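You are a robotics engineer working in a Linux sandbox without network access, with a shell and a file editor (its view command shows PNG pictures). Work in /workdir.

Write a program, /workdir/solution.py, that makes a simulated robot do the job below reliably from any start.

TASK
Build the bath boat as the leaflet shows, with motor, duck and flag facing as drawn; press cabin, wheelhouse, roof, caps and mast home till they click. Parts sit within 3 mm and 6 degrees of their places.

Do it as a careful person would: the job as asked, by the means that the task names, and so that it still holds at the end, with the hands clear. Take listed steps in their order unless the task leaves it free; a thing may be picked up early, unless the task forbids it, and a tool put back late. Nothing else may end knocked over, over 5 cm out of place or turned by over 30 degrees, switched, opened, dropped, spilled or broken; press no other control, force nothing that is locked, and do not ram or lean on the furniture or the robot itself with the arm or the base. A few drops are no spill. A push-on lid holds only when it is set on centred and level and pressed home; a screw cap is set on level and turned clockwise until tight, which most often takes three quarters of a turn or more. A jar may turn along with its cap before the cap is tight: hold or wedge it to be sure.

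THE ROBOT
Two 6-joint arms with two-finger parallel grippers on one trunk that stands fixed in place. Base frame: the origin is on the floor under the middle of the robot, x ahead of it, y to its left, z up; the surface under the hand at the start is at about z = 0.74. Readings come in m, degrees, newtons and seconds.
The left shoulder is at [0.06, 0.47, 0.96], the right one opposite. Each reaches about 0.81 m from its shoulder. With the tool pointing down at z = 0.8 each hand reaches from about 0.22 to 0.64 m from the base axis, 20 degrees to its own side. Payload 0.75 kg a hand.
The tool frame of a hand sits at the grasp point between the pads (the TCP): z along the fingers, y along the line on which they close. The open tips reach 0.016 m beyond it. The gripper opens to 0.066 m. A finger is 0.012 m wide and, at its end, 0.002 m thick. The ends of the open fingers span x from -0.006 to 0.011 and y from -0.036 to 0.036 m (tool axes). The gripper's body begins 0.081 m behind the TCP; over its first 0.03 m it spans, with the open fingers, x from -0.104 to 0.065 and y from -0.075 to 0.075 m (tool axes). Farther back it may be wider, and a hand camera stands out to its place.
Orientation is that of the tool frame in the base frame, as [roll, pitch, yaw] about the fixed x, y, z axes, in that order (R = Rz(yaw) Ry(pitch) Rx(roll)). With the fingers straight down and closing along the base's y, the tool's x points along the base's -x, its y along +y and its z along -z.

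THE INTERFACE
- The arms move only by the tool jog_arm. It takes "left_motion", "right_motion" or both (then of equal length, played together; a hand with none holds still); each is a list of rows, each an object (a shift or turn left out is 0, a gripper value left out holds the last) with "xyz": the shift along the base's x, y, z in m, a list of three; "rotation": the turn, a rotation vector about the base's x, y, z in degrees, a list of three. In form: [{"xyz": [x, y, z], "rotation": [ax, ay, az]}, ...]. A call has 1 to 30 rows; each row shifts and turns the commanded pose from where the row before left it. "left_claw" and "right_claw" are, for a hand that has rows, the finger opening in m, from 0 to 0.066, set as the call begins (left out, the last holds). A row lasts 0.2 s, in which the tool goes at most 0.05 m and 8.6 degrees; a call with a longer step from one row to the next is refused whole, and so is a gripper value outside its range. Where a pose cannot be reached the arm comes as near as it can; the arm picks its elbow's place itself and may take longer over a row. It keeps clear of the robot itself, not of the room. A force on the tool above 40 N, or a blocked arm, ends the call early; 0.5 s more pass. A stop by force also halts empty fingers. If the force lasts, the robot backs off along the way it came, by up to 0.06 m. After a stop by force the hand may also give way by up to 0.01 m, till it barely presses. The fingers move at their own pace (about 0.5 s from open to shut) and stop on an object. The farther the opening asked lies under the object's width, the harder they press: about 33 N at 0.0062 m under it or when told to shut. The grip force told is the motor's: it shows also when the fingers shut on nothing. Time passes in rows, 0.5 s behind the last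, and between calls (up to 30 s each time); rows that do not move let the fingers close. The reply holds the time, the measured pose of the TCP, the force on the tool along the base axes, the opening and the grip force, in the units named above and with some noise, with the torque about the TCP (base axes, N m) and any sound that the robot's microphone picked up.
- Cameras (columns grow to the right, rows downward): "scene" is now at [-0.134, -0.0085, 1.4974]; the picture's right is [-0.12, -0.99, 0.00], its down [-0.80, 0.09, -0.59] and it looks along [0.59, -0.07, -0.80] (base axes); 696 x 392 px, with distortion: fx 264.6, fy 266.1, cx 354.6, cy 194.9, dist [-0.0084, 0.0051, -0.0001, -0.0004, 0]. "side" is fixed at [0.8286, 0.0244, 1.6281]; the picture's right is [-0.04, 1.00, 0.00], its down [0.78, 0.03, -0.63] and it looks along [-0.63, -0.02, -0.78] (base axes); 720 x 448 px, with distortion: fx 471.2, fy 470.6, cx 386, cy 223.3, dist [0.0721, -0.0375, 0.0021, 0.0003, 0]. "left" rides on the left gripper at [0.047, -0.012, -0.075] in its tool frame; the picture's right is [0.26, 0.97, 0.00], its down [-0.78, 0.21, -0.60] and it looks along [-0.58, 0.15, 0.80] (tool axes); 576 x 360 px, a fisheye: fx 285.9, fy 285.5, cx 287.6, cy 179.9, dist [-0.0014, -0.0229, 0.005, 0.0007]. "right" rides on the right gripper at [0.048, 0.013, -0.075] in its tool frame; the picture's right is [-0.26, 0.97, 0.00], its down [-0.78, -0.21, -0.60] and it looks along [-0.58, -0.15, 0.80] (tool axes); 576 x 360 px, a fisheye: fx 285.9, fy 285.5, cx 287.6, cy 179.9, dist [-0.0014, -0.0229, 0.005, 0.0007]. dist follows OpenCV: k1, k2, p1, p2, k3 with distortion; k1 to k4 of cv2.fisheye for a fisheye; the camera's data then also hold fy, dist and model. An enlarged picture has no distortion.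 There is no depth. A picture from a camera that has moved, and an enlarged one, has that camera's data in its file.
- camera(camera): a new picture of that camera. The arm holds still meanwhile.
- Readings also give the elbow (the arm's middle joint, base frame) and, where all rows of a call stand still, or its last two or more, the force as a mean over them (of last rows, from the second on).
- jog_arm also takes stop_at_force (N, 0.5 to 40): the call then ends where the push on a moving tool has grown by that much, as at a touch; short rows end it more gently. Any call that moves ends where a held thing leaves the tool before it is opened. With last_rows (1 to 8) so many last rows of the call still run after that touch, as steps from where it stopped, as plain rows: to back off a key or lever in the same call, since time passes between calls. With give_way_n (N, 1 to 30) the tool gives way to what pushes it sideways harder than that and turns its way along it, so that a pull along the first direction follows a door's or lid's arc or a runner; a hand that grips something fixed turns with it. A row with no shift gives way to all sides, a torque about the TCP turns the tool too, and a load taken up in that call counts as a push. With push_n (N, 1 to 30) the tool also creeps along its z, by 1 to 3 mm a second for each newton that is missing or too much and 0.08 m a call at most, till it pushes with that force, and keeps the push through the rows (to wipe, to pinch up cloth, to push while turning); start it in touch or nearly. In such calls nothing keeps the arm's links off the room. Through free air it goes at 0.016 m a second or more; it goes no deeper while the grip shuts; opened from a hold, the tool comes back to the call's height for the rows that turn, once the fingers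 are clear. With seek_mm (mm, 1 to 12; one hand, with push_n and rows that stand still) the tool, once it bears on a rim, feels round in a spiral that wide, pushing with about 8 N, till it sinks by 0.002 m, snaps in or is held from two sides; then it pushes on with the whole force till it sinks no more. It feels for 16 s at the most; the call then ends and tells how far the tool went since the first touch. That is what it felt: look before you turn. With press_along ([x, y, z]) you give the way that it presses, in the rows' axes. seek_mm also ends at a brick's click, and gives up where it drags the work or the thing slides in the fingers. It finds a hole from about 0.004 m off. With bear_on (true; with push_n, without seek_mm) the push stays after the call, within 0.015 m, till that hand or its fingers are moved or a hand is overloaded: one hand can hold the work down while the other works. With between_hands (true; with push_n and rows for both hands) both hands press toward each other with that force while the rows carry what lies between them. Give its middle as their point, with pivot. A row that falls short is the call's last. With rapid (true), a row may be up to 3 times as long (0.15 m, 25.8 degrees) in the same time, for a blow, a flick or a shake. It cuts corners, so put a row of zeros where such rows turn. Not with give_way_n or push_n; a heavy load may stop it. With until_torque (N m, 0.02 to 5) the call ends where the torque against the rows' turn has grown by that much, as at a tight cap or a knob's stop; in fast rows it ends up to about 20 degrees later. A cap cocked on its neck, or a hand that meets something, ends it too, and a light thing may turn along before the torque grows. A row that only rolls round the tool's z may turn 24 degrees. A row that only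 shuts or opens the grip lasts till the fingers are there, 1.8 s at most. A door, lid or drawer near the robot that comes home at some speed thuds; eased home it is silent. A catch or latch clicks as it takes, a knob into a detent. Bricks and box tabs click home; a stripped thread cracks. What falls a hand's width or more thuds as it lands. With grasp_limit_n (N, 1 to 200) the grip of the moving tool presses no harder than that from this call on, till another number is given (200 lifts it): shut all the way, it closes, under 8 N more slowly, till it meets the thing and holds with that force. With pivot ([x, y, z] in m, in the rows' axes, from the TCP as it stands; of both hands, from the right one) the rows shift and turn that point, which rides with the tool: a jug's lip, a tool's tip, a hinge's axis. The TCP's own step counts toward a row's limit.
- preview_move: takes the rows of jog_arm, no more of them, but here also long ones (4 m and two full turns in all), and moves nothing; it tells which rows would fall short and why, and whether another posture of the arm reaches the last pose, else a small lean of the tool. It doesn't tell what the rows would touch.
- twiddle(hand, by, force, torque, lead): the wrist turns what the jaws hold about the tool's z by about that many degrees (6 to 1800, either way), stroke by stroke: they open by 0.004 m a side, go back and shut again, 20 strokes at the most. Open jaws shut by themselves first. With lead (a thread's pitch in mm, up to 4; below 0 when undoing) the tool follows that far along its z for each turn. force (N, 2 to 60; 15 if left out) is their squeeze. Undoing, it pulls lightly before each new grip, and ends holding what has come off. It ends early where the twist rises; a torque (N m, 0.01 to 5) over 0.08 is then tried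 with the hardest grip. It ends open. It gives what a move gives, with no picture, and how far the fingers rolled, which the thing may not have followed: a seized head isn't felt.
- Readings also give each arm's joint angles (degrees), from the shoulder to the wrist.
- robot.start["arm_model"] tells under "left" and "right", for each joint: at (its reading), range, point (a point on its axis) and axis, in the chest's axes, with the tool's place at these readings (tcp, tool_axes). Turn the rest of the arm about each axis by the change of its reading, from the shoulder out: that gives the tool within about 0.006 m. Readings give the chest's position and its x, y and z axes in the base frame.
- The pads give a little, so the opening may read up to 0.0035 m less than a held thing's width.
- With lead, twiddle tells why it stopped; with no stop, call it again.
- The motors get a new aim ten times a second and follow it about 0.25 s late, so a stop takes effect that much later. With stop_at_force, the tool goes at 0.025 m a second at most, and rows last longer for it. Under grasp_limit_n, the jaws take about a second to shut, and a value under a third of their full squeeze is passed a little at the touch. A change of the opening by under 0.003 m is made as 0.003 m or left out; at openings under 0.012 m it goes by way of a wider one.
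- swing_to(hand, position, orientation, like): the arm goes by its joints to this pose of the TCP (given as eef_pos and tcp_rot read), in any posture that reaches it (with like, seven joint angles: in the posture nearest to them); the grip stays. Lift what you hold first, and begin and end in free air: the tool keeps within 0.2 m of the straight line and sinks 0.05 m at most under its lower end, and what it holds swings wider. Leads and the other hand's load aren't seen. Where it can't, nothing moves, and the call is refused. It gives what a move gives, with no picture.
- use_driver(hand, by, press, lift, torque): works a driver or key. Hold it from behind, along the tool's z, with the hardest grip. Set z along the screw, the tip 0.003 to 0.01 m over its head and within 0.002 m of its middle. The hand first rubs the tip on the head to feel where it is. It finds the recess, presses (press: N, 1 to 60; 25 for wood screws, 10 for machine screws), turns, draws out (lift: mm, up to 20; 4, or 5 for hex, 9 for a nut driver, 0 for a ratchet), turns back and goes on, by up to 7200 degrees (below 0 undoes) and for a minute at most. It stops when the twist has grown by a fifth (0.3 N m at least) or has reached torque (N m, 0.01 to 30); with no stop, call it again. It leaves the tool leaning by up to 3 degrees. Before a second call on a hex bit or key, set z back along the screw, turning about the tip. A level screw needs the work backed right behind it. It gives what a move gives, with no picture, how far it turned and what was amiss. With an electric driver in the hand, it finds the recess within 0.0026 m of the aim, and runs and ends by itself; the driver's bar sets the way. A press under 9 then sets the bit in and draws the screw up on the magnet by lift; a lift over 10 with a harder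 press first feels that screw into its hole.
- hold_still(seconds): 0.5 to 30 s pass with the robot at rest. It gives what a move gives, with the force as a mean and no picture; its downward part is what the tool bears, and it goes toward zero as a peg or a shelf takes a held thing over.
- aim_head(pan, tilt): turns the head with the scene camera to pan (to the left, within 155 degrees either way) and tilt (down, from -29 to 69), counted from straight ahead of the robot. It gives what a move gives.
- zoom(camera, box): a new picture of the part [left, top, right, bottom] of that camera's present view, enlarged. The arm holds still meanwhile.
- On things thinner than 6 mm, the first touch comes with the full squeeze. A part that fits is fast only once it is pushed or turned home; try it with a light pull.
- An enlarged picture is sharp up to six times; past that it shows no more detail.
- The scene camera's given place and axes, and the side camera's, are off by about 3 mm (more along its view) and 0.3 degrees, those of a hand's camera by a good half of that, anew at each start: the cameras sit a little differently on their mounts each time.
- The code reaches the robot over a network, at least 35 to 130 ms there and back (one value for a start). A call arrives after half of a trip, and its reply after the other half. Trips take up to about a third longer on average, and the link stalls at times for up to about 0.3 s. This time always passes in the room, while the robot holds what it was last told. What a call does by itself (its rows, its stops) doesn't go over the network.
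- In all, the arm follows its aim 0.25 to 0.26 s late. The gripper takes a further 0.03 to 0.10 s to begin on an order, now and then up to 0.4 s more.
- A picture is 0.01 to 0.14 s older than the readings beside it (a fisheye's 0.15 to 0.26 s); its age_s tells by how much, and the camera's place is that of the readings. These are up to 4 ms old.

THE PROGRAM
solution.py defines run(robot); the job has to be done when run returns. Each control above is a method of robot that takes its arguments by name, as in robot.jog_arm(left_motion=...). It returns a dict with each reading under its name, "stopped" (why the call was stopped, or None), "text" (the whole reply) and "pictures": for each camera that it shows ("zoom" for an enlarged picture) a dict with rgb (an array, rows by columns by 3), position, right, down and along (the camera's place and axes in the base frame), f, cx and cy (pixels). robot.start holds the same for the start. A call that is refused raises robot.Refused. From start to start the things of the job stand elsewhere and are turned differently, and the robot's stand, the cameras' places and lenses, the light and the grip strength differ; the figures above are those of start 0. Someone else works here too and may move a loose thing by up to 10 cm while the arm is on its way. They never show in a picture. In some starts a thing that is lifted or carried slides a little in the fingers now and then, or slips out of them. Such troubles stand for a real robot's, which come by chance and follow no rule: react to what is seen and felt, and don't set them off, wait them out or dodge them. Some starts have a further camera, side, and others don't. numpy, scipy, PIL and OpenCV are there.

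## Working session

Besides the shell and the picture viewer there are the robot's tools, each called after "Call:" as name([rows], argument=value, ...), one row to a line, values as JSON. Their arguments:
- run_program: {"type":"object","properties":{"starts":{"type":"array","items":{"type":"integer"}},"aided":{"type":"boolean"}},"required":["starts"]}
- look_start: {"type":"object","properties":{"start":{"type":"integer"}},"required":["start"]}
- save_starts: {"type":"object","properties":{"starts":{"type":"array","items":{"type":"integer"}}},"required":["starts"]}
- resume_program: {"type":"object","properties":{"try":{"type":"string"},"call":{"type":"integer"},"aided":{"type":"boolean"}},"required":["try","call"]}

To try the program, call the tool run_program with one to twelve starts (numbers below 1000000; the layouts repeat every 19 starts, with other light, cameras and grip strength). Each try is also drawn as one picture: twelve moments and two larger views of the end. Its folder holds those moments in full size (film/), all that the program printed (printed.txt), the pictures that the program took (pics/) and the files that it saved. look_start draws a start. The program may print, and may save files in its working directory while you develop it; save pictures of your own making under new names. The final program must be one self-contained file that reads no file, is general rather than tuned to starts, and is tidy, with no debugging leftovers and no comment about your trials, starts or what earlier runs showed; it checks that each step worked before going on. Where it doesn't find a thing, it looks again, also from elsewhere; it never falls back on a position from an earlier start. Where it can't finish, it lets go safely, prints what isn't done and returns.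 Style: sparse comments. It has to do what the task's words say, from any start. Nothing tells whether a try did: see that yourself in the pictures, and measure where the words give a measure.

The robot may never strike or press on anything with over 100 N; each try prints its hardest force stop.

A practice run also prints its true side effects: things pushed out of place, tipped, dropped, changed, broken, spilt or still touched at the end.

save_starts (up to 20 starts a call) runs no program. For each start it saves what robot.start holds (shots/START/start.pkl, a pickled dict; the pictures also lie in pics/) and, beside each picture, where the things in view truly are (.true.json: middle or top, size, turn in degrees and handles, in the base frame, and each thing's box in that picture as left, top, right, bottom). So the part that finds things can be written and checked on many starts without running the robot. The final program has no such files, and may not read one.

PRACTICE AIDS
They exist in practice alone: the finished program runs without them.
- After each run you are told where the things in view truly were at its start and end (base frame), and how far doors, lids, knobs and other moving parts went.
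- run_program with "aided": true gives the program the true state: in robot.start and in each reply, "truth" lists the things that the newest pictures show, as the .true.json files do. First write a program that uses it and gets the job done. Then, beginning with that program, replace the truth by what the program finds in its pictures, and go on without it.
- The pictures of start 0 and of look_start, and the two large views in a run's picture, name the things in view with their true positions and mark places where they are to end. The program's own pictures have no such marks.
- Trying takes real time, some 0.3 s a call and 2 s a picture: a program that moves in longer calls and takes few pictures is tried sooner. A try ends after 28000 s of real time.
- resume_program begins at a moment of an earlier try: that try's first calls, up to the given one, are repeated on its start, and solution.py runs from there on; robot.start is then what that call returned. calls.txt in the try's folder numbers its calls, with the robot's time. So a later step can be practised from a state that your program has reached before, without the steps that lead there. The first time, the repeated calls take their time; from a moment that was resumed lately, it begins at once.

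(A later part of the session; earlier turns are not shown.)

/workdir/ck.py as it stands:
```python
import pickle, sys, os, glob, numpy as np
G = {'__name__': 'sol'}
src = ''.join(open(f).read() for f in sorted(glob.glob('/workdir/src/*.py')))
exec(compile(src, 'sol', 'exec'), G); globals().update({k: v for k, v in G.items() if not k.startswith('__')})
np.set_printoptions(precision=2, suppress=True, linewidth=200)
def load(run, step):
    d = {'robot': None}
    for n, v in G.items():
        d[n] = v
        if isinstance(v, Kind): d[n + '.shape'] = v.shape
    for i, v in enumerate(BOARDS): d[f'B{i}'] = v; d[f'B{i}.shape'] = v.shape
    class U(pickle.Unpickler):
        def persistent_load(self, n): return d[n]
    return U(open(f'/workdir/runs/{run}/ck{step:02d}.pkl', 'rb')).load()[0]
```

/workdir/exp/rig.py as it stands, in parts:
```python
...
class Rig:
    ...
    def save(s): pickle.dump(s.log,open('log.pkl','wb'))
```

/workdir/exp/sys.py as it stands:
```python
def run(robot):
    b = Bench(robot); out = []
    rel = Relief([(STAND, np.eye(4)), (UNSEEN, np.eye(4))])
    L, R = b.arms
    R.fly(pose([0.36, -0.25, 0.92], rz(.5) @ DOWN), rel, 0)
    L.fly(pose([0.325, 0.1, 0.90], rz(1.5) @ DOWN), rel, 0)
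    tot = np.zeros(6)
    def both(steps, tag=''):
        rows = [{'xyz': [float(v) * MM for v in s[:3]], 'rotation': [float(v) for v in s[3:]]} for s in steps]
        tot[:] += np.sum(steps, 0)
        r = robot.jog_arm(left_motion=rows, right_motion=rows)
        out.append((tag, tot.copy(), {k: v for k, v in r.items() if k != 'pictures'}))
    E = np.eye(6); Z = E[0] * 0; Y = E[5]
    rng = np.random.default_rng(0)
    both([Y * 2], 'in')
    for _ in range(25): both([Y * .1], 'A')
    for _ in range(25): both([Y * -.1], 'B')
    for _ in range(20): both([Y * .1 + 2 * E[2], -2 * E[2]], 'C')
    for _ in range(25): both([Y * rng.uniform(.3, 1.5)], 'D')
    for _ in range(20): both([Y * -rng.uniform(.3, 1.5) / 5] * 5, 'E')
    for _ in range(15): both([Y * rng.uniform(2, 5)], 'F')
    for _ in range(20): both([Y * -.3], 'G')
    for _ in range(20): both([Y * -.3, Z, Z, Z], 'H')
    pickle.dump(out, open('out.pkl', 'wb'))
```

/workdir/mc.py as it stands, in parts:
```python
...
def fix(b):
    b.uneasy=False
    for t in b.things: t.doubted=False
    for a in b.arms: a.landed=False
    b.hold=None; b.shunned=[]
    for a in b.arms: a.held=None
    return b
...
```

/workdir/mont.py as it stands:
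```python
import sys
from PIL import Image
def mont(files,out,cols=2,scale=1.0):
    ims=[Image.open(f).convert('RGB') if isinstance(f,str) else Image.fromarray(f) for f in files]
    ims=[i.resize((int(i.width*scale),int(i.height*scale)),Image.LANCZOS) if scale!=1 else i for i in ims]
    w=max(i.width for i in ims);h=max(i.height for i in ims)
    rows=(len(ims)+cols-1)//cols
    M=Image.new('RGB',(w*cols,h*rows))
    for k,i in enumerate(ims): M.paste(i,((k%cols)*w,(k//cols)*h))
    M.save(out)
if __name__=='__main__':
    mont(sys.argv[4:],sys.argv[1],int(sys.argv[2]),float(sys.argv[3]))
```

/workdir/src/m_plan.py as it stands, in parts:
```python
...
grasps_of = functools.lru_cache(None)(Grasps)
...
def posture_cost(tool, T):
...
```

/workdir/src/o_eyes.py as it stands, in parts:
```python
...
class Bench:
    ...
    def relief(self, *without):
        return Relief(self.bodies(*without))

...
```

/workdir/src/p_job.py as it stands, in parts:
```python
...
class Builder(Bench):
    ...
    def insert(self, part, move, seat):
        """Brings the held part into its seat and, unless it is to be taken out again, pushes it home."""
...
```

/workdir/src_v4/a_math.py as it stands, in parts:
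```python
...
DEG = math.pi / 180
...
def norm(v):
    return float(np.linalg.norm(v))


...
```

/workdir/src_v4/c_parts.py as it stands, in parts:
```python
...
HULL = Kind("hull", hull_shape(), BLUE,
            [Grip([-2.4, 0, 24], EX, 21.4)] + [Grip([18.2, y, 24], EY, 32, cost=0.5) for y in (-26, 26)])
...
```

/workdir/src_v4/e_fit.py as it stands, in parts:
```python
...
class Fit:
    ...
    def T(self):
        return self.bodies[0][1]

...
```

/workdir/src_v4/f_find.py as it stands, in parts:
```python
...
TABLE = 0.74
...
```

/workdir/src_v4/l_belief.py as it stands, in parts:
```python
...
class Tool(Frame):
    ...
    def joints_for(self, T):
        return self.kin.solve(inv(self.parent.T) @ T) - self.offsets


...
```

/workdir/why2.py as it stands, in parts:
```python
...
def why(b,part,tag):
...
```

```bash
cd /workdir && awk '/STEP 13 /,0' runs/029_start53/log.txt | grep -v " go \|miss\|fit hull\|= hull" | cut -c1-170 | grep -v "fit [^m]" | head -150
```

```text
[890] STEP 13 mast call 890
[890] SITS mast False [-78.8, -164.7, -49.5] [86.6, -54.8, 90.2]
[890] PLAN mast right final False cost 5.6 lean 31->60 w17 goal [0.409, -0.043, 0.769]  t 0
[890] PICK mast
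[893]   LOOK 138 r ['mast']
[894]     fit mast         BAD e0.23 p0.4 n300 m10 [-0.7, -0.3, -2.1] [27.3, -1.5, -1.0]
[894]     fit mast         ok  e0.68 p1.5 n300 m0 [0.0, 0.4, -0.7] [0.2, -0.2, -0.0]
[894]     find_again mast True
[894]     = mast at [0.2509, -0.1585, 0.7665] yaw -179.8 tilt 90.4 sd [5.7, 5.7, 0.4] [19.0, 19.3, 0.3] true [0.237, -0.158, 0.754] -2.0 90
[894] SITS mast False [-72.4, -177.3, -48.4] [86.0, -62.2, 93.6]
[894] PLAN mast right final False cost 5.9 lean 31->60 w17 goal [0.409, -0.043, 0.769]  t 0
[894] PICK mast
[897]   LOOK 139 r ['mast']
[898]     fit mast         ok  e0.51 p0.8 n300 m15 [-4.4, 0.8, -7.4] [3.0, 20.2, -5.2]
[898]     turn_to mast [-1.0, 1.9, -0.7] [10.4, 48.8, -6.2]
[898]     fit mast         ok  e0.74 p1.7 n300 m0 [0.0, 0.0, -0.0] [-0.1, -0.4, 0.0]
[898]     = mast at [0.2402, -0.1564, 0.7564] yaw -2.7 tilt 89.9 sd [0.3, 0.3, 0.8] [0.6, 1.6, 0.3] true [0.237, -0.158, 0.754] -2.0 90
[898] SITS mast False [-82.6, -180.7, -58.6] [90.8, 9.4, 32.0]
[898] PLAN mast right final False cost 8.3 lean 1->1 w17 goal [0.328, -0.169, 0.757]  t 0
[898] PICK mast
[901]   LOOK 140 r ['mast']
[902]     fit mast         ok  e0.66 p1.1 n300 m0 [0.0, -0.1, 0.1] [-0.0, -0.3, -0.0]
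[902]     = mast at [0.2397, -0.159, 0.7556] yaw -2.8 tilt 89.9 sd [0.3, 0.3, 0.7] [0.6, 1.3, 0.3] true [0.237, -0.158, 0.754] -2.0 90
[904]   r grip 27.0 -> 27.0 F [1, 2, 4] 0.1
[905]   LOOK 141 r ['mast']
[906]     fit mast         ok  e0.67 p1.0 n300 m0 [-0.1, 0.1, -0.1] [-0.2, 0.0, 0.0]
[906]     = mast at [0.2394, -0.1593, 0.7557] yaw -2.8 tilt 89.7 sd [0.2, 0.2, 0.5] [0.4, 0.9, 0.2] true [0.237, -0.158, 0.754] -2.0 90
[912]   r grip 0.0 -> 15.5 F [-4, -7, 3] 33.3
[914] SETDOWN mast
[917]   LOOK 142 r ['mast']
[918]     fit mast         ok  e0.61 p1.0 n300 m1 [0.0, -0.1, 0.3] [-1.2, 0.4, -0.0]
[918]     = mast at [0.3748, -0.1854, 0.785] yaw 75.7 tilt 89.1 sd [0.3, 0.2, 0.4] [0.8, 0.5, 0.3] true [0.372, -0.184, 0.784] 76.0 90
[918]     in hand [0.4, 0.1, -0.4] [-4.3, 0.2, 0.3] offset [4.7, 4.2, 30.9] tilt 4.3
[920]   LOOK 143 r ['mast']
[921]     fit mast         ok  e0.62 p1.1 n300 m0 [0.0, -0.1, 0.1] [-0.4, 0.2, 0.1]
[921]     = mast at [0.3727, -0.1875, 0.7672] yaw 75.6 tilt 90.1 sd [0.2, 0.2, 0.4] [0.8, 0.5, 0.3] true [0.369, -0.186, 0.766] 76.0 90
[921]     in hand [0.4, 0.1, -0.4] [-4.7, 0.1, 0.2] offset [2.7, 2.5, 13.1] tilt 0.2
[924]   RELEASE at 1.3
[925]   r grip 27.0 -> 26.5 F [-1, -1, 4] 0.1
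[928]   r grip 66.0 -> 65.5 F [3, 3, -7] 0.0
[928]   LOOK 144 r ['mast']
[929]     fit mast         ok  e0.72 p1.7 n300 m0 [0.0, -0.0, 0.2] [-0.2, 0.2, 0.0]
[929]     = mast at [0.3701, -0.19, 0.7552] yaw 75.7 tilt 90.8 sd [0.3, 0.3, 0.5] [1.8, 0.8, 0.3] true [0.367, -0.189, 0.754] 76.0 90
[929] SITS mast False [47.4, -147.0, -59.6] [72.4, 75.8, 88.4]
[929] PLAN mast right final False cost 5.3 lean 51->40 w17 goal [0.409, -0.043, 0.769]  t 0
[929] PICK mast
[932]   LOOK 145 r ['mast']
[933]     fit mast         ok  e0.60 p0.7 n300 m1 [0.7, -0.2, 0.6] [-1.1, 0.2, -0.0]
[933]     = mast at [0.3714, -0.1904, 0.7562] yaw 75.7 tilt 90.2 sd [0.6, 0.3, 0.4] [1.0, 0.5, 0.3] true [0.367, -0.189, 0.754] 76.0 90
[935]   r grip 27.0 -> 26.5 F [-10, -6, 3] 0.1
[936]   LOOK 146 r ['mast']
[937]     fit mast         ok  e0.57 p1.3 n300 m0 [-0.1, -0.0, -0.0] [0.5, -0.2, -0.1]
[937]     = mast at [0.3706, -0.1902, 0.7551] yaw 75.6 tilt 89.6 sd [0.4, 0.2, 0.3] [0.3, 0.2, 0.2] true [0.367, -0.189, 0.754] 76.0 90
[945]   r grip 0.0 -> 15.5 F [11, 6, -1] 33.4
[947] PUT mast
[951]   LOOK 147 r ['mast', 'hull']
[952]     fit mast         ok  e0.62 p1.4 n300 m0 [-0.0, 0.2, 0.2] [0.1, 0.1, -0.1]
[952]     = mast at [0.4202, -0.0341, 0.863] yaw -166.7 tilt 0.4 sd [0.2, 0.3, 0.5] [0.3, 0.3, 0.3] true [0.416, -0.034, 0.862] -167.0 1
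[952]     in hand [2.6, -0.4, 0.3] [-1.5, -2.0, 2.6] offset [1.8, 6.6, 47.6] tilt 0.5
[954]   LOOK 148 r ['mast', 'hull']
[955]     fit mast         ok  e0.61 p1.4 n300 m0 [0.1, -0.0, -0.0] [-0.1, -0.2, -0.0]
[955]     = mast at [0.4211, -0.0364, 0.8481] yaw -163.8 tilt 0.7 sd [0.2, 0.2, 0.4] [0.3, 0.3, 0.3] true [0.417, -0.037, 0.847] -164.0 1
[955]     in hand [2.5, -0.2, 0.3] [-1.7, -2.1, 2.5] offset [3.5, 4.4, 32.6] tilt 0.7
[957]   LOOK 149 r ['mast', 'hull']
[958]     fit mast         ok  e0.63 p1.4 n300 m0 [0.1, 0.0, -0.1] [-0.1, -0.1, -0.0]
[958]     = mast at [0.4187, -0.0396, 0.8362] yaw -163.0 tilt 0.6 sd [0.2, 0.2, 0.4] [0.3, 0.3, 0.3] true [0.414, -0.04, 0.835] -163.0 1
[958]     in hand [2.4, -0.1, 0.3] [-1.8, -2.2, 2.5] offset [0.3, 1.0, 20.8] tilt 0.8
[958]   ENGAGE entry 16.0
[964]   ENGAGED aside [0. 0. 0.]
[965]   DRAG [-0.4, -1.2, 2.4]
[965]   RELEASE at 2.4
[966]   r grip 27.0 -> 26.5 F [3, 1, 4] 0.1
[969]   r grip 66.0 -> 66.0 F [9, 7, -6] 0.0
[969]   LOOK 150 r ['mast', 'hull']
[970]     fit mast         ok  e0.69 p1.4 n300 m0 [0.0, -0.2, 0.8] [0.1, -0.0, -0.0]
[970]     = mast at [0.4177, -0.0419, 0.8179] yaw -164.8 tilt 0.1 sd [0.2, 0.3, 0.6] [0.3, 0.3, 0.3] true [0.413, -0.042, 0.817] -165.0 0
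[970] PUT done, snapped False
[970] SITS mast False [16.7, 6.8, 2.5] [0.2, -0.2, -135.5]
[970] PLAN mast right final True cost 0.0 lean 0->0 w17 goal [0.408, -0.044, 0.769]  t 0
[970] SITS mast False [16.7, 6.8, 2.5] [0.2, -0.2, -135.5]
[970] PICK mast
[973]   LOOK 151 r ['mast']
[974]     fit mast         ok  e0.51 p-0.0 n300 m1 [0.3, -0.0, -0.2] [-0.1, -0.1, -0.1]
[974]     = mast at [0.4179, -0.0418, 0.8178] yaw -164.9 tilt 0.3 sd [0.3, 0.2, 0.5] [0.2, 0.2, 0.3] true [0.413, -0.042, 0.817] -165.0 0
[976]   r grip 27.0 -> 27.0 F [-1, -2, 2] 0.0
[977]   LOOK 152 r ['mast']
[978]     fit mast         ok  e0.47 p-0.2 n300 m0 [-0.1, 0.1, -0.0] [-0.0, 0.0, -0.1]
[978]     = mast at [0.4179, -0.0417, 0.8178] yaw -165.0 tilt 0.3 sd [0.2, 0.2, 0.4] [0.2, 0.2, 0.2] true [0.413, -0.042, 0.817] -165.0 0
[985]   r grip 0.0 -> 15.5 F [2, 2, 4] 32.9
[988] PUT mast
[991]   LOOK 153 r ['mast', 'hull']
[992]     fit mast         ok  e0.41 p-0.3 n300 m0 [0.0, -0.1, 0.1] [-0.0, -0.0, -0.1]
[992]     turn_to mast [-0.0, 0.1, 0.2] [0.2, 0.5, -40.0]
[992]     fit mast         BAD e0.20 p-0.3 n300 m2 [-0.1, 1.3, -1.4] [-1.8, 0.3, 1.5]
[992]     = mast at [0.4092, -0.0303, 0.8588] yaw -70.0 tilt 0.6 sd [1.5, 1.5, 1.6] [4.0, 4.0, 8.0] true [0.398, -0.036, 0.857] -30.0 0
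[992]     in hand [-1.0, -0.0, -1.0] [-0.0, -1.0, 41.2] offset [9.6, 10.0, 43.4] tilt 0.5
[992] TROUBLE the mast has slid in the fingers
[993]   r grip 0.0 -> 15.5 F [13, 16, -1] 32.7
[993] SITS mast False [3.3, 11.9, 43.3] [0.1, 0.3, -40.8]
[993] PLAN mast right final True cost 0.3 lean 1->1 w17 goal [0.408, -0.044, 0.769] hold t 1672.1
[993] PUT mast
[996]   LOOK 154 r ['mast', 'hull']
[997]     fit mast         BAD e0.32 p0.0 n300 m0 [-0.1, 0.6, -0.7] [-0.5, -0.8, -2.6]
[997]     fit mast         BAD e0.12 p-0.6 n300 m2 [-4.8, -0.5, -0.2] [0.7, -7.8, -1.2]
[997]     find_again mast False
[997]     in hand [-1.0, -0.0, -1.0] [-0.0, -1.0, 41.2] offset [2.3, 4.0, 46.6] tilt 0.3
[999]   LOOK 155 r ['mast', 'hull']
[1000]     fit mast         BAD e0.31 p-0.0 n300 m1 [-0.6, 0.1, -1.0] [-0.4, -1.2, 0.4]
[1000]     fit mast         BAD e0.11 p-1.1 n300 m6 [1.0, -2.3, 0.8] [9.6, -15.2, -3.3]
[1000]     find_again mast False
[1000]     in hand [-1.0, -0.0, -1.0] [-0.0, -1.0, 41.2] offset [2.5, 3.8, 31.8] tilt 0.3
[1002]   LOOK 156 r ['mast', 'hull']
[1003]     fit mast         ok  e0.36 p-0.0 n300 m1 [-0.6, 0.6, -1.7] [-0.6, -1.7, -2.1]
[1003]     turn_to mast [-0.2, 0.2, 0.5] [-0.7, 0.4, 42.1]
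[1003]     fit mast         ok  e0.41 p0.0 n300 m0 [-0.0, -0.0, -0.0] [-0.0, -0.1, 0.1]
[1003]     = mast at [0.3995, -0.0441, 0.8373] yaw 10.4 tilt 1.0 sd [0.3, 0.2, 0.5] [0.3, 0.3, 0.4] true [0.394, -0.046, 0.837] 10.0 0
[1003]     in hand [-0.7, 0.0, -0.4] [0.1, 0.1, 1.2] offset [0.4, -4.2, 21.9] tilt 1.0
[1003] TROUBLE the mast has slid in the fingers
[1004]   r grip 0.0 -> 15.5 F [0, 0, 3] 33.2
[1004] SITS mast False [2.3, -5.0, 21.3] [0.2, -0.8, 39.8]
[1004] PLAN mast right final True cost 0.0 lean 1->0 w17 goal [0.408, -0.044, 0.769] hold t 1688.0
[1004] PUT mast
[1007]   LOOK 157 r ['mast', 'hull']
[1008]     fit mast         ok  e0.43 p-0.4 n300 m1 [0.2, -0.3, 0.4] [0.5, 0.4, -0.2]
[1008]     turn_to mast [0.0, 0.0, 0.4] [-0.3, 1.1, -42.7]
[1008]     fit mast         ok  e0.41 p-0.1 n300 m0 [-0.0, 0.0, 0.0] [0.0, 0.0, 0.1]
[1008]     = mast at [0.4084, -0.0305, 0.8612] yaw -73.8 tilt 1.6 sd [0.3, 0.3, 0.5] [0.3, 0.3, 1.1] true [0.396, -0.037, 0.86] -29.0 1
[1008]     in hand [-1.0, 0.0, -1.0] [-0.1, -1.0, 45.5] offset [8.0, 10.3, 45.7] tilt 1.6
[1008] TROUBLE the mast has slid in the fingers
[1009]   r grip 0.0 -> 15.5 F [2, 2, 4] 32.2
[1009] SITS mast False [2.9, 11.4, 44.9] [-0.1, 1.4, -44.2]
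[1009] PLAN mast right final True cost 0.3 lean 1->1 w17 goal [0.408, -0.044, 0.769] hold t 1695.8
[1009] PUT mast
[1012]   LOOK 158 r ['mast', 'hull']
[1013]     fit mast         BAD e0.33 p-0.1 n300 m3 [-0.6, 0.2, -1.1] [-0.2, -1.3, -0.3]
[1013]     fit mast         BAD e0.32 p-0.0 n300 m0 [-0.2, 0.2, -0.6] [-0.4, -0.7, -0.6]
[1013]     find_again mast False
[1013]     in hand [-1.0, 0.0, -1.0] [-0.1, -1.0, 45.5] offset [3.5, 3.9, 45.7] tilt 0.2
[1015]   LOOK 159 r ['mast', 'hull']
[1016]     fit mast         ok  e0.36 p0.0 n300 m1 [-0.4, 0.2, -0.7] [0.0, -0.5, -0.5]
[1016]     turn_to mast [-0.2, 0.0, -0.0] [-0.9, 0.1, 45.3]
[1016]     fit mast         ok  e0.41 p0.1 n300 m0 [-0.3, 0.1, -0.4] [-0.1, -0.5, -0.0]
[1016]     = mast at [0.3998, -0.0454, 0.8435] yaw 14.6 tilt 0.8 sd [0.3, 0.2, 0.5] [0.3, 0.3, 0.4] true [0.394, -0.048, 0.843] 15.0 0
[1016]     in hand [-0.6, 0.1, -0.5] [0.2, -0.0, 1.3] offset [0.8, -5.7, 28.0] tilt 1.0
[1016] TROUBLE the mast has slid in the fingers
[1017]   r grip 0.0 -> 15.5 F [2, 3, 3] 32.9
[1017] SITS mast False [3.3, -6.3, 27.4] [-0.1, -0.8, 44.2]
[1017] PLAN mast right final True cost 0.0 lean 1->0 w17 goal [0.408, -0.044, 0.769] hold t 1707.8
[1017] PUT mast
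[1020]   LOOK 160 r ['mast', 'hull']
```

```bash
cd /workdir && export OMP_NUM_THREADS=1 OPENBLAS_NUM_THREADS=1; cat > /tmp/c2.py <<'E'
import sys; sys.path.insert(0,'/workdir')
from why2 import *
from mc import fix
b=fix(load('029_start48',0)); h=b.hull
im=why(b,h,'hull')
Gs=grasps_of(HULL); T=h.T@Gs.T
for arm in b.arms:
    q=arm.tool.joints_for(T); pc=posture_cost(arm.tool,T)
    for i in range(len(T)):
        if T[i,2,2]<-.4 and Gs.depth[i]>.011: print(arm.name,i,(Gs.T[i,:3,3]*1000).round(),Gs.T[i,:3,2].round(2),'bend',round((q[i,2]-arm.kin.crook)/DEG),'wrist',round(norm(T[i,:3,3]-arm.kin.hand*T[i,:3,2]-arm.kin.shoulder),3),pc[i].round(1))
print(arm.kin.upper,arm.kin.fore,arm.kin.hand)
H=b.relief().maps[0]
im=cv2.applyColorMap(np.clip((H-TABLE)*3000,0,255).astype(np.uint8),cv2.COLORMAP_TURBO)[...,::-1]
Image.fromarray(np.ascontiguousarray(im.transpose(1,0,2)[::-1,::-1])).resize((960,510)).save('/tmp/why.png')
E
python /tmp/c2.py | head -70; grep -l "LOSE hull\|find_again hull True" runs/0{19,20,29}*/log.txt | wc -l; cat hullmove.py moved.py | head -30
```

```text
hull [0.54 0.03 0.76] z axis [-0. -0.  1.] n20 t20 s20 h20 all20 ik[0, 0] [0, 0]
left 0 [-2. -4. 37.] [ 0.  0. -1.] bend 0 wrist 0.658 inf
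left 1 [-2.  1. 37.] [ 0.   -0.34 -0.94] bend 0 wrist 0.635 inf
left 2 [-2. -2. 37.] [ 0.   -0.17 -0.98] bend 0 wrist 0.645 inf
left 4 [-2.  4. 37.] [ 0.  0. -1.] bend 0 wrist 0.656 inf
left 5 [-2.  2. 37.] [ 0.    0.17 -0.98] bend 0 wrist 0.67 inf
left 7 [-2. -1. 37.] [ 0.    0.34 -0.94] bend 0 wrist 0.685 inf
left 8 [ 22. -26.  37.] [ 0.  0. -1.] bend 0 wrist 0.645 inf
left 9 [ 20. -26.  37.] [ 0.17  0.   -0.98] bend 0 wrist 0.678 inf
left 11 [ 14. -26.  37.] [ 0.  0. -1.] bend 0 wrist 0.652 inf
left 12 [ 17. -26.  37.] [-0.17  0.   -0.98] bend 0 wrist 0.618 inf
left 14 [22. 26. 37.] [ 0.  0. -1.] bend 0 wrist 0.625 inf
left 15 [20. 26. 37.] [ 0.17  0.   -0.98] bend 0 wrist 0.66 inf
left 17 [14. 26. 37.] [ 0.  0. -1.] bend 0 wrist 0.632 inf
left 18 [17. 26. 37.] [-0.17  0.   -0.98] bend 18 wrist 0.597 inf
right 0 [-2. -4. 37.] [ 0.  0. -1.] bend 0 wrist 0.692 inf
right 1 [-2.  1. 37.] [ 0.   -0.34 -0.94] bend 0 wrist 0.624 inf
right 2 [-2. -2. 37.] [ 0.   -0.17 -0.98] bend 0 wrist 0.657 inf
right 4 [-2.  4. 37.] [ 0.  0. -1.] bend 0 wrist 0.685 inf
right 5 [-2.  2. 37.] [ 0.    0.17 -0.98] bend 0 wrist 0.72 inf
right 7 [-2. -1. 37.] [ 0.    0.34 -0.94] bend 0 wrist 0.753 inf
right 8 [ 22. -26.  37.] [ 0.  0. -1.] bend 0 wrist 0.721 inf
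right 9 [ 20. -26.  37.] [ 0.17  0.   -0.98] bend 0 wrist 0.709 inf
right 11 [ 14. -26.  37.] [ 0.  0. -1.] bend 0 wrist 0.719 inf
right 12 [ 17. -26.  37.] [-0.17  0.   -0.98] bend 0 wrist 0.733 inf
right 14 [22. 26. 37.] [ 0.  0. -1.] bend 0 wrist 0.673 inf
right 15 [20. 26. 37.] [ 0.17  0.   -0.98] bend 0 wrist 0.66 inf
right 17 [14. 26. 37.] [ 0.  0. -1.] bend 0 wrist 0.67 inf
right 18 [17. 26. 37.] [-0.17  0.   -0.98] bend 0 wrist 0.685 inf
0.30585978813829057 0.2999611308153108 0.19981594030507172
18
import sys,re,pickle,glob,numpy as np
for run in sys.argv[1:]:
    last={}; out=[]
    steps=[(int(m[1]),m[2]) for l in open(f'runs/{run}/log.txt') for m in [re.match(r'\[(\d+)\] STEP \d+ (\w+)',l)] if m]
    for f in sorted(glob.glob(f'runs/{run}/look*.pkl')):
        d=pickle.load(open(f,'rb'))
        for u in d['truth'] or []:
            if u['name']=='toy boat hull':
                p=np.array([*u['centre'][:2],u['yaw']/1000])*1000
                if 'p' in last and (np.abs(p-last['p'])>[1.5,1.5,1.5]).any():
                    st=[n for c,n in steps if c<d['call']]
                    out.append(f"{d['call']}{st[-1] if st else ''}{np.round(p-last['p']).astype(int).tolist()}".replace(' ',''))
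                last['p']=p
    print(run,' '.join(out))
import pickle,glob,sys,numpy as np
for run in sorted(glob.glob(f'runs/{sys.argv[1]}_start*')):
    last={};heldsince={}
    for f in sorted(glob.glob(run+'/look*.pkl')):
        d=pickle.load(open(f,'rb'))
        if d['held'] is not None: heldsince[d['things'][d['held']][0]]=d['call']
        names=[u['name'] for u in d['truth'] or []]
        for u in d['truth'] or []:
            n=u['name']
            if n in('boat funnel','funnel cap'): continue
            c=np.array(u['centre'])
            if n in last:
                c0,call0,yaw0=last[n]
                was=any(k.split()[-1] in n and v>=call0-12 for k,v in heldsince.items())
                if np.linalg.norm(c-c0)>.025 and abs(c[2]-c0[2])<.003 and not was: print(run[-7:],n,call0,d['call'],np.round(c0,3),np.round((c-c0)*1000),round(u['yaw']-yaw0))
            last[n]=(c,d['call'],u['yaw'])
```

View /tmp/why.png

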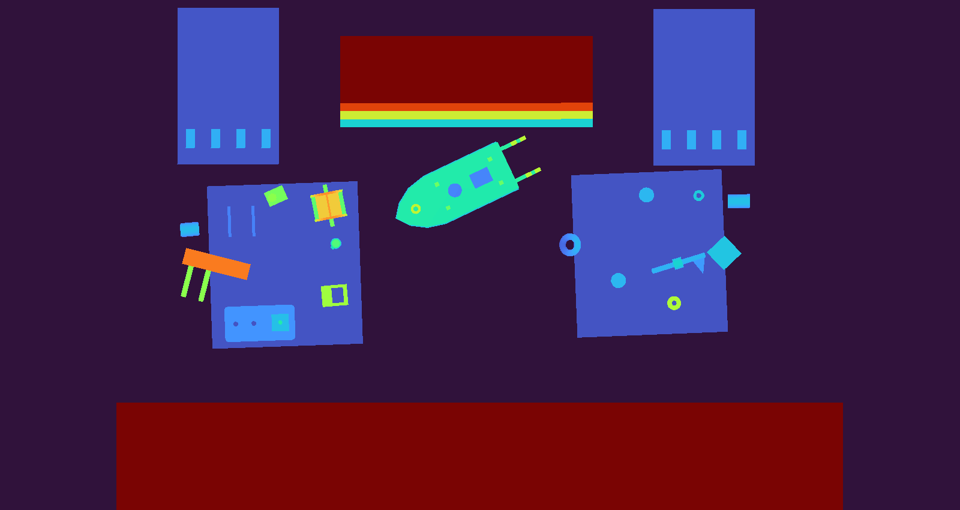

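```bash
cd /workdir && python moved.py 029; python moved.py 020; python moved.py 019
```

```text
start44 green plug 101 242 [0.574 0.357 0.754] [ 0. 42.  0.] 0
start44 upper deck 324 357 [0.281 0.4   0.759] [ 106. -135.    0.] -11
start45 green plug 29 235 [0.524 0.357 0.754] [ 0. 42.  0.] 0
start45 yellow plug 594 630 [ 0.524 -0.317  0.754] [  0. -42.   0.] 0
start46 yellow plug 49 712 [ 0.574 -0.267  0.754] [  0. -42.   0.] 0
start47 green plug 89 222 [0.574 0.257 0.754] [ 0. 42.  0.] 0
start48 toy boat hull 61 66 [0.464 0.044 0.763] [ 80. -23.   0.] 0
start48 blue plug 96 99 [0.622 0.441 0.754] [ 0. 42.  0.] 0
start48 blue plug 101 106 [0.622 0.483 0.754] [  0. -42.   0.] 0
start48 blue plug 106 111 [0.622 0.441 0.754] [ 0. 42.  0.] 0
start48 blue plug 111 115 [0.622 0.483 0.754] [  0. -42.   0.] 0
start48 blue plug 115 117 [0.622 0.441 0.754] [ 0. 42.  0.] 0
start48 blue plug 122 126 [0.622 0.483 0.754] [  0. -42.   0.] 0
start48 blue plug 126 131 [0.622 0.441 0.754] [ 0. 42.  0.] 0
start52 red plug 48 568 [ 0.524 -0.543  0.754] [ 0. 42.  0.] 0
start53 upper deck 341 376 [0.231 0.423 0.759] [ 127. -121.    0.] 17
start54 green plug 25 163 [0.524 0.207 0.754] [ 0. 42.  0.] 0
start54 green plug 167 488 [0.524 0.249 0.754] [  0. -42.   0.] 0
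start54 yellow plug 45 722 [ 0.524 -0.467  0.754] [  0. -42.   0.] 0
start35 green plug 22 181 [0.524 0.207 0.754] [ 0. 42.  0.] 0
start35 green plug 185 400 [0.524 0.249 0.754] [  0. -42.   0.] 0
start35 yellow plug 43 664 [ 0.524 -0.467  0.754] [  0. -42.   0.] 0
start37 green plug 98 388 [0.524 0.307 0.754] [ 0. 42.  0.] 0
start37 green plug 392 407 [0.524 0.349 0.754] [  0. -42.   0.] 0
start39 yellow plug 639 727 [ 0.624 -0.367  0.754] [  0. -42.   0.] 0
start41 red plug 50 771 [ 0.562 -0.456  0.754] [ 1. 42.  0.] 0
start20 yellow plug 1086 1179 [ 0.624 -0.367  0.754] [  0. -42.   0.] 0
start21 wheelhouse 341 348 [0.343 0.134 0.765] [13. 63.  0.] 3
start22 toy boat hull 57 62 [0.471 0.05  0.763] [-69. -17.   0.] -1
start22 red plug 919 1319 [ 0.562 -0.456  0.754] [ 1. 42.  0.] -1
start23 toy life ring 1436 1449 [ 0.369 -0.426  0.753] [-70. -22.   0.] 4
start24 toy life ring 1237 1248 [ 0.405 -0.397  0.753] [45. 80.  0.] 7
start25 clockwork motor 84 88 [0.525 0.245 0.756] [ -6. -62.   0.] -178
start26 clockwork motor 83 87 [0.259 0.169 0.752] [-45. -45.   0.] -3
start26 green plug 22 141 [0.524 0.357 0.754] [ 0. 42.  0.] 0
start26 green plug 145 427 [0.524 0.399 0.754] [  0. -42.   0.] 0
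start26 yellow plug 1200 1240 [ 0.524 -0.317  0.754] [  0. -42.   0.] 0
start27 clockwork motor 85 90 [0.36  0.215 0.752] [ 41. -55.   0.] -3
start28 green plug 95 263 [0.574 0.257 0.754] [ 0. 42.  0.] 0
start28 green plug 267 638 [0.574 0.299 0.754] [  0. -42.   0.] 0
```

```bash
cd /workdir && awk -F'[][]' '$2>=322 && $2<=362' runs/029_start44/log.txt | grep -v " go \|miss\|fit " | cut -c1-170; for s in 43 44 45 46 47 49 50 51 52 53 54; do echo "$s: $(grep -h 'TROUBLE\|LOSE\|NOPLAN\|LETGO' runs/029_start$s/log.txt | cut -c1-70 | tr '\n' ';')"; done
```

```text
[322]   l grip 66.0 -> 65.8 F [1, -1, 5] 0.1
[323]   LOOK 52 l ['deck']
[324]     = deck at [0.2861, 0.3992, 0.7591] yaw -97.0 tilt 0.1 sd [0.2, 0.2, 0.3] [0.1, 0.2, 0.2] true [0.281, 0.4, 0.759] -97.0 0
[329]   l grip 0.0 -> 57.1 F [1, 0, 4] 32.8
[331] PUT deck
[333]    TEXT stopped in row 8 (left hand): the held thing left the tool; the commanded pose is now the measured one ['heard: thud', 'stopped in row 8 (left hand): the he
[333] TROUBLE stopped in row 8 (left hand): the held thing left the tool; the commanded pose is now the measured one
[337]   l grip 0.0 -> 0.0 F [1, -1, -6] 23.7
[337] LOSE deck
[353]   search deck True [0.394, 0.263, 0.759] tilt 0
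[353] SITS deck False [-254.9, 105.5, -47.4] [0.1, 0.5, -17.5]
[353] PLAN deck left final True cost 3.2 lean 0->0 w58 goal [0.289, 0.008, 0.797]  t 0
[353] SITS deck False [-254.9, 105.5, -47.4] [0.1, 0.5, -17.5]
[353] PICK deck
[356]   l grip 66.0 -> 65.5 F [2, -1, 4] 0.0
[356]   LOOK 53 l ['deck']
[357]     = deck at [0.3917, 0.2638, 0.7591] yaw -107.9 tilt 0.1 sd [0.3, 0.3, 0.4] [0.2, 0.2, 0.2] true [0.387, 0.265, 0.759] -108.0 0
[359]   l grip 66.0 -> 65.5 F [0, 0, 4] 0.2
[360]   LOOK 54 l ['deck']
[361]     = deck at [0.3916, 0.2638, 0.7591] yaw -107.9 tilt 0.1 sd [0.2, 0.3, 0.3] [0.1, 0.2, 0.2] true [0.387, 0.265, 0.759] -108.0 0
43: [114] TROUBLE the motor has slid in the fingers;[474] TROUBLE the wheelhouse has slid in the fingers;
44: [333] TROUBLE stopped in row 8 (left hand): the held thing left the to;[337] LOSE deck;
45: 
46: [233] LOSE hull;[233] TROUBLE the boat has moved;[486] TROUBLE the roof has slid in the fingers;
47: 
49: [202] LOSE hull;[202] TROUBLE the boat has moved;
50: 
51: [73] TROUBLE stopped in row 6 (right hand): the held thing left the to;[77] LOSE hull;
52: 
53: [272] TROUBLE the paddle wheel has slid in the fingers;[349] TROUBLE stopped in row 9 (left hand): the held thing left the to;[353] LOSE deck;[992] TROUBLE the mast has slid in the fingers;[1003] TROUBLE the mast has slid in the fingers;[1008] TROUBLE the mast has slid in the fingers;[1016] TROUBLE the mast has slid in the fingers;[1021] TROUBLE the mast has slid in the fingers;
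54: [415] TROUBLE out of reach;[419] TROUBLE out of reach;[423] TROUBLE out of reach;[427] TROUBLE out of reach;[431] TROUBLE out of reach;[435] TROUBLE stopped in row 27 (left hand): the arm was blocked; the ;[439] TROUBLE stopped in row 12 (left hand): the arm was blocked; the ;[888] TROUBLE the mast has slid in the fingers;[899] TROUBLE the mast has slid in the fingers;
```

```bash
cd /workdir && python mont.py /tmp/m.png 3 0.6 runs/029_start53/look15{2,3,4,6,7}.jpg runs/029_start53/look165.jpg; cat src/e_fit.py
```

```text
def edge_candidates(view, uv, across, reach, colours=None, keep=4):
    """The likeliest edges along each point's normal: their offsets in pixels and their weights."""
    steps = np.arange(-reach - 3, reach + 4, dtype=float)
    line = uv[:, None] + across[:, None] * steps[:, None]
    side = across[:, None, ::-1] * [1.3, -1.3]
    a, b = view.sample(view.smooth, line + side), view.sample(view.smooth, line - side)
    profile = (a + b + view.sample(view.smooth, line)) / 3
    rise = np.linalg.norm(profile[:, 2:] - profile[:, :-2], axis=2) / 2
    drift = np.linalg.norm((a - b)[:, 1:-1], axis=2) / 2.6
    before, here, after = rise[:, 1:-3], rise[:, 2:-2], rise[:, 3:-1]
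    floor = 2.2 * view.noise() + 0.5
    weight = here ** 2 / (here ** 2 + floor ** 2) * (here / (here + 6)) ** 0.5
    weight *= (here ** 2 / (here ** 2 + drift[:, 2:-2] ** 2 + 1e-6)) ** 4
    weight *= (here >= before) & (here > after) & view.holds(line[:, 3:-3], 1)
    if colours is not None:
        weight *= colour_agreement(view, line, colours)
    offset = steps[3:-3] + 0.5 * (before - after) / np.minimum(before - 2 * here + after, -1e-6)
    best = np.argsort(-weight, 1)[:, :keep]
    weight = np.take_along_axis(weight, best, 1)
    return np.where(weight > 0, np.take_along_axis(offset, best, 1), 0), weight


def sensitivity(view, P, uv, z, across, pivot):
    """Pixels along each normal per shift and turn of the bodies about the pivot."""
    n = np.c_[across, -(across * (uv - view.centre)).sum(1) / view.f] * (view.f / z)[:, None]
    n = n @ view.T[:3, :3].T
    return np.c_[n, np.cross(P - pivot, n)]


def best_shift(view, bodies, others, reach):
    """The shift in the picture, within reach pixels, at which edges and paints suit these bodies best.

    Returns its score and the bodies turned about the camera to lie there."""
    drawing = Drawing(view, bodies + others, len(bodies), 70)
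    outline = drawing.outline(90)
    if len(outline.P) < 15:
        return -9.0, bodies
    _, uv, _, across = outline.locate(view)
    spots, paints = drawing.inside(70)
    steps = np.arange(-reach, reach + 1)

    def around(image, uv):
        x, y = (np.clip(np.round(uv[:, k, None]).astype(int) + steps, 0, view.size[k] - 1) for k in (0, 1))
        return image.take(y[:, :, None] * view.size[0] + x[:, None, :])

    doubled = (across[:, 0] - 1j * across[:, 1]) ** 2
    score = np.einsum("nyx,n->yx", around(view.grain(), uv), doubled.astype(np.complex64)).real / len(uv)
    score += PAINT_WEIGHT * colour_odds().take(around(view.bins(), spots) + paints[:, None, None] * BINS ** 3).mean(0)
    y, x = np.unravel_index(score.argmax(), score.shape)
    M = about(view.T[:3, 3] / MM, align(view.ray(uv.mean(0)), view.ray(uv.mean(0) + steps[[x, y]])))
    return float(score.max()), [(s, M @ T) for s, T in bodies]


class Fit:
    """Moves a group of bodies, as one, until their outline lies on the picture's edges.

    doubt is how far off they may be: a covariance of three shifts and three turns about the first one's middle."""

    def __init__(self, view, bodies, doubt, others=(), reach=8, guess=None, count=300):
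        self.start, self.others = bodies, list(others)
        self.pivot = middle(*bodies[0])
        self.prior = np.linalg.inv(doubt)
        self.change, self.information = np.zeros(6), np.zeros((6, 6))
        self.edges, self.paint, self.length = 0.0, -4.0, 0
        if guess is not None:
            shape, T = bodies[0]
            self.change = np.r_[middle(shape, guess) - self.pivot, gap(T, guess)[3:]]
        rounds = [(view.reduced(k), 5, count // 2) for k in (8, 4, 4, 2) if reach > 3.5 * k]
        rounds += [(view, r, count) for r in (6, 3)[reach < 5:]]
        if all(self.step(*r) for r in rounds):
            spots, paints = self.drawing.inside(1500)
            self.paint = float(colour_odds()[paints, view.bins()[spots[:, 1], spots[:, 0]]].mean())

    @property
    def score(self):
        return self.edges + PAINT_WEIGHT * self.paint

    @property
    def bodies(self):
        M = pose(self.pivot + self.change[:3], rot(self.change[3:])) @ pose(-self.pivot)
        return [(s, M @ T) for s, T in self.start]

    @property
    def T(self):
        return self.bodies[0][1]

    def step(self, view, reach, count):
        self.drawing = Drawing(view, self.bodies + self.others, len(self.start), 130 if reach > 4 else 260)
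        self.outline = o = self.drawing.outline(count)
        self.length = len(o.P)
        if self.length < 12:
            self.edges = 0.0
            return False
        P, uv, z, across = o.locate(view)
        offset, weight = edge_candidates(view, uv, across, reach, o.colours)
        J = sensitivity(view, P, uv, z, across, self.pivot + self.change[:3])
        trust = np.where(o.alone.all(1), 1.0, 0.5) * min(1.0, 60 / len(P))
        x = np.zeros(6)
        for blur in np.geomspace(reach * 0.55, max(0.6, reach * 0.13), 9):
            near = weight * np.exp(-0.5 * ((offset - (J @ x)[:, None]) / blur) ** 2)
            total = near.sum(1) + 1e-9
            target = (near * offset).sum(1) / total
            w = trust * total / (total + 0.12) / blur ** 2
            self.information = J.T @ (J * w[:, None])
            x = np.linalg.solve(self.information + self.prior, J.T @ (w * target) - self.prior @ self.change)
        self.change = np.r_[self.change[:3] + x[:3], rotvec(rot(x[3:]) @ rot(self.change[3:]))]
        self.J, self.weights, self.residual = J, w, target - J @ x
        matched = (weight * np.exp(-0.5 * ((offset - (J @ x)[:, None]) / 0.9) ** 2)).max(1)
        plain = np.where(o.colours[:, 0] == o.colours[:, 1], 0.5, 1.0) * trust
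        self.edges = float(matched @ plain / plain.sum())
        return True
```

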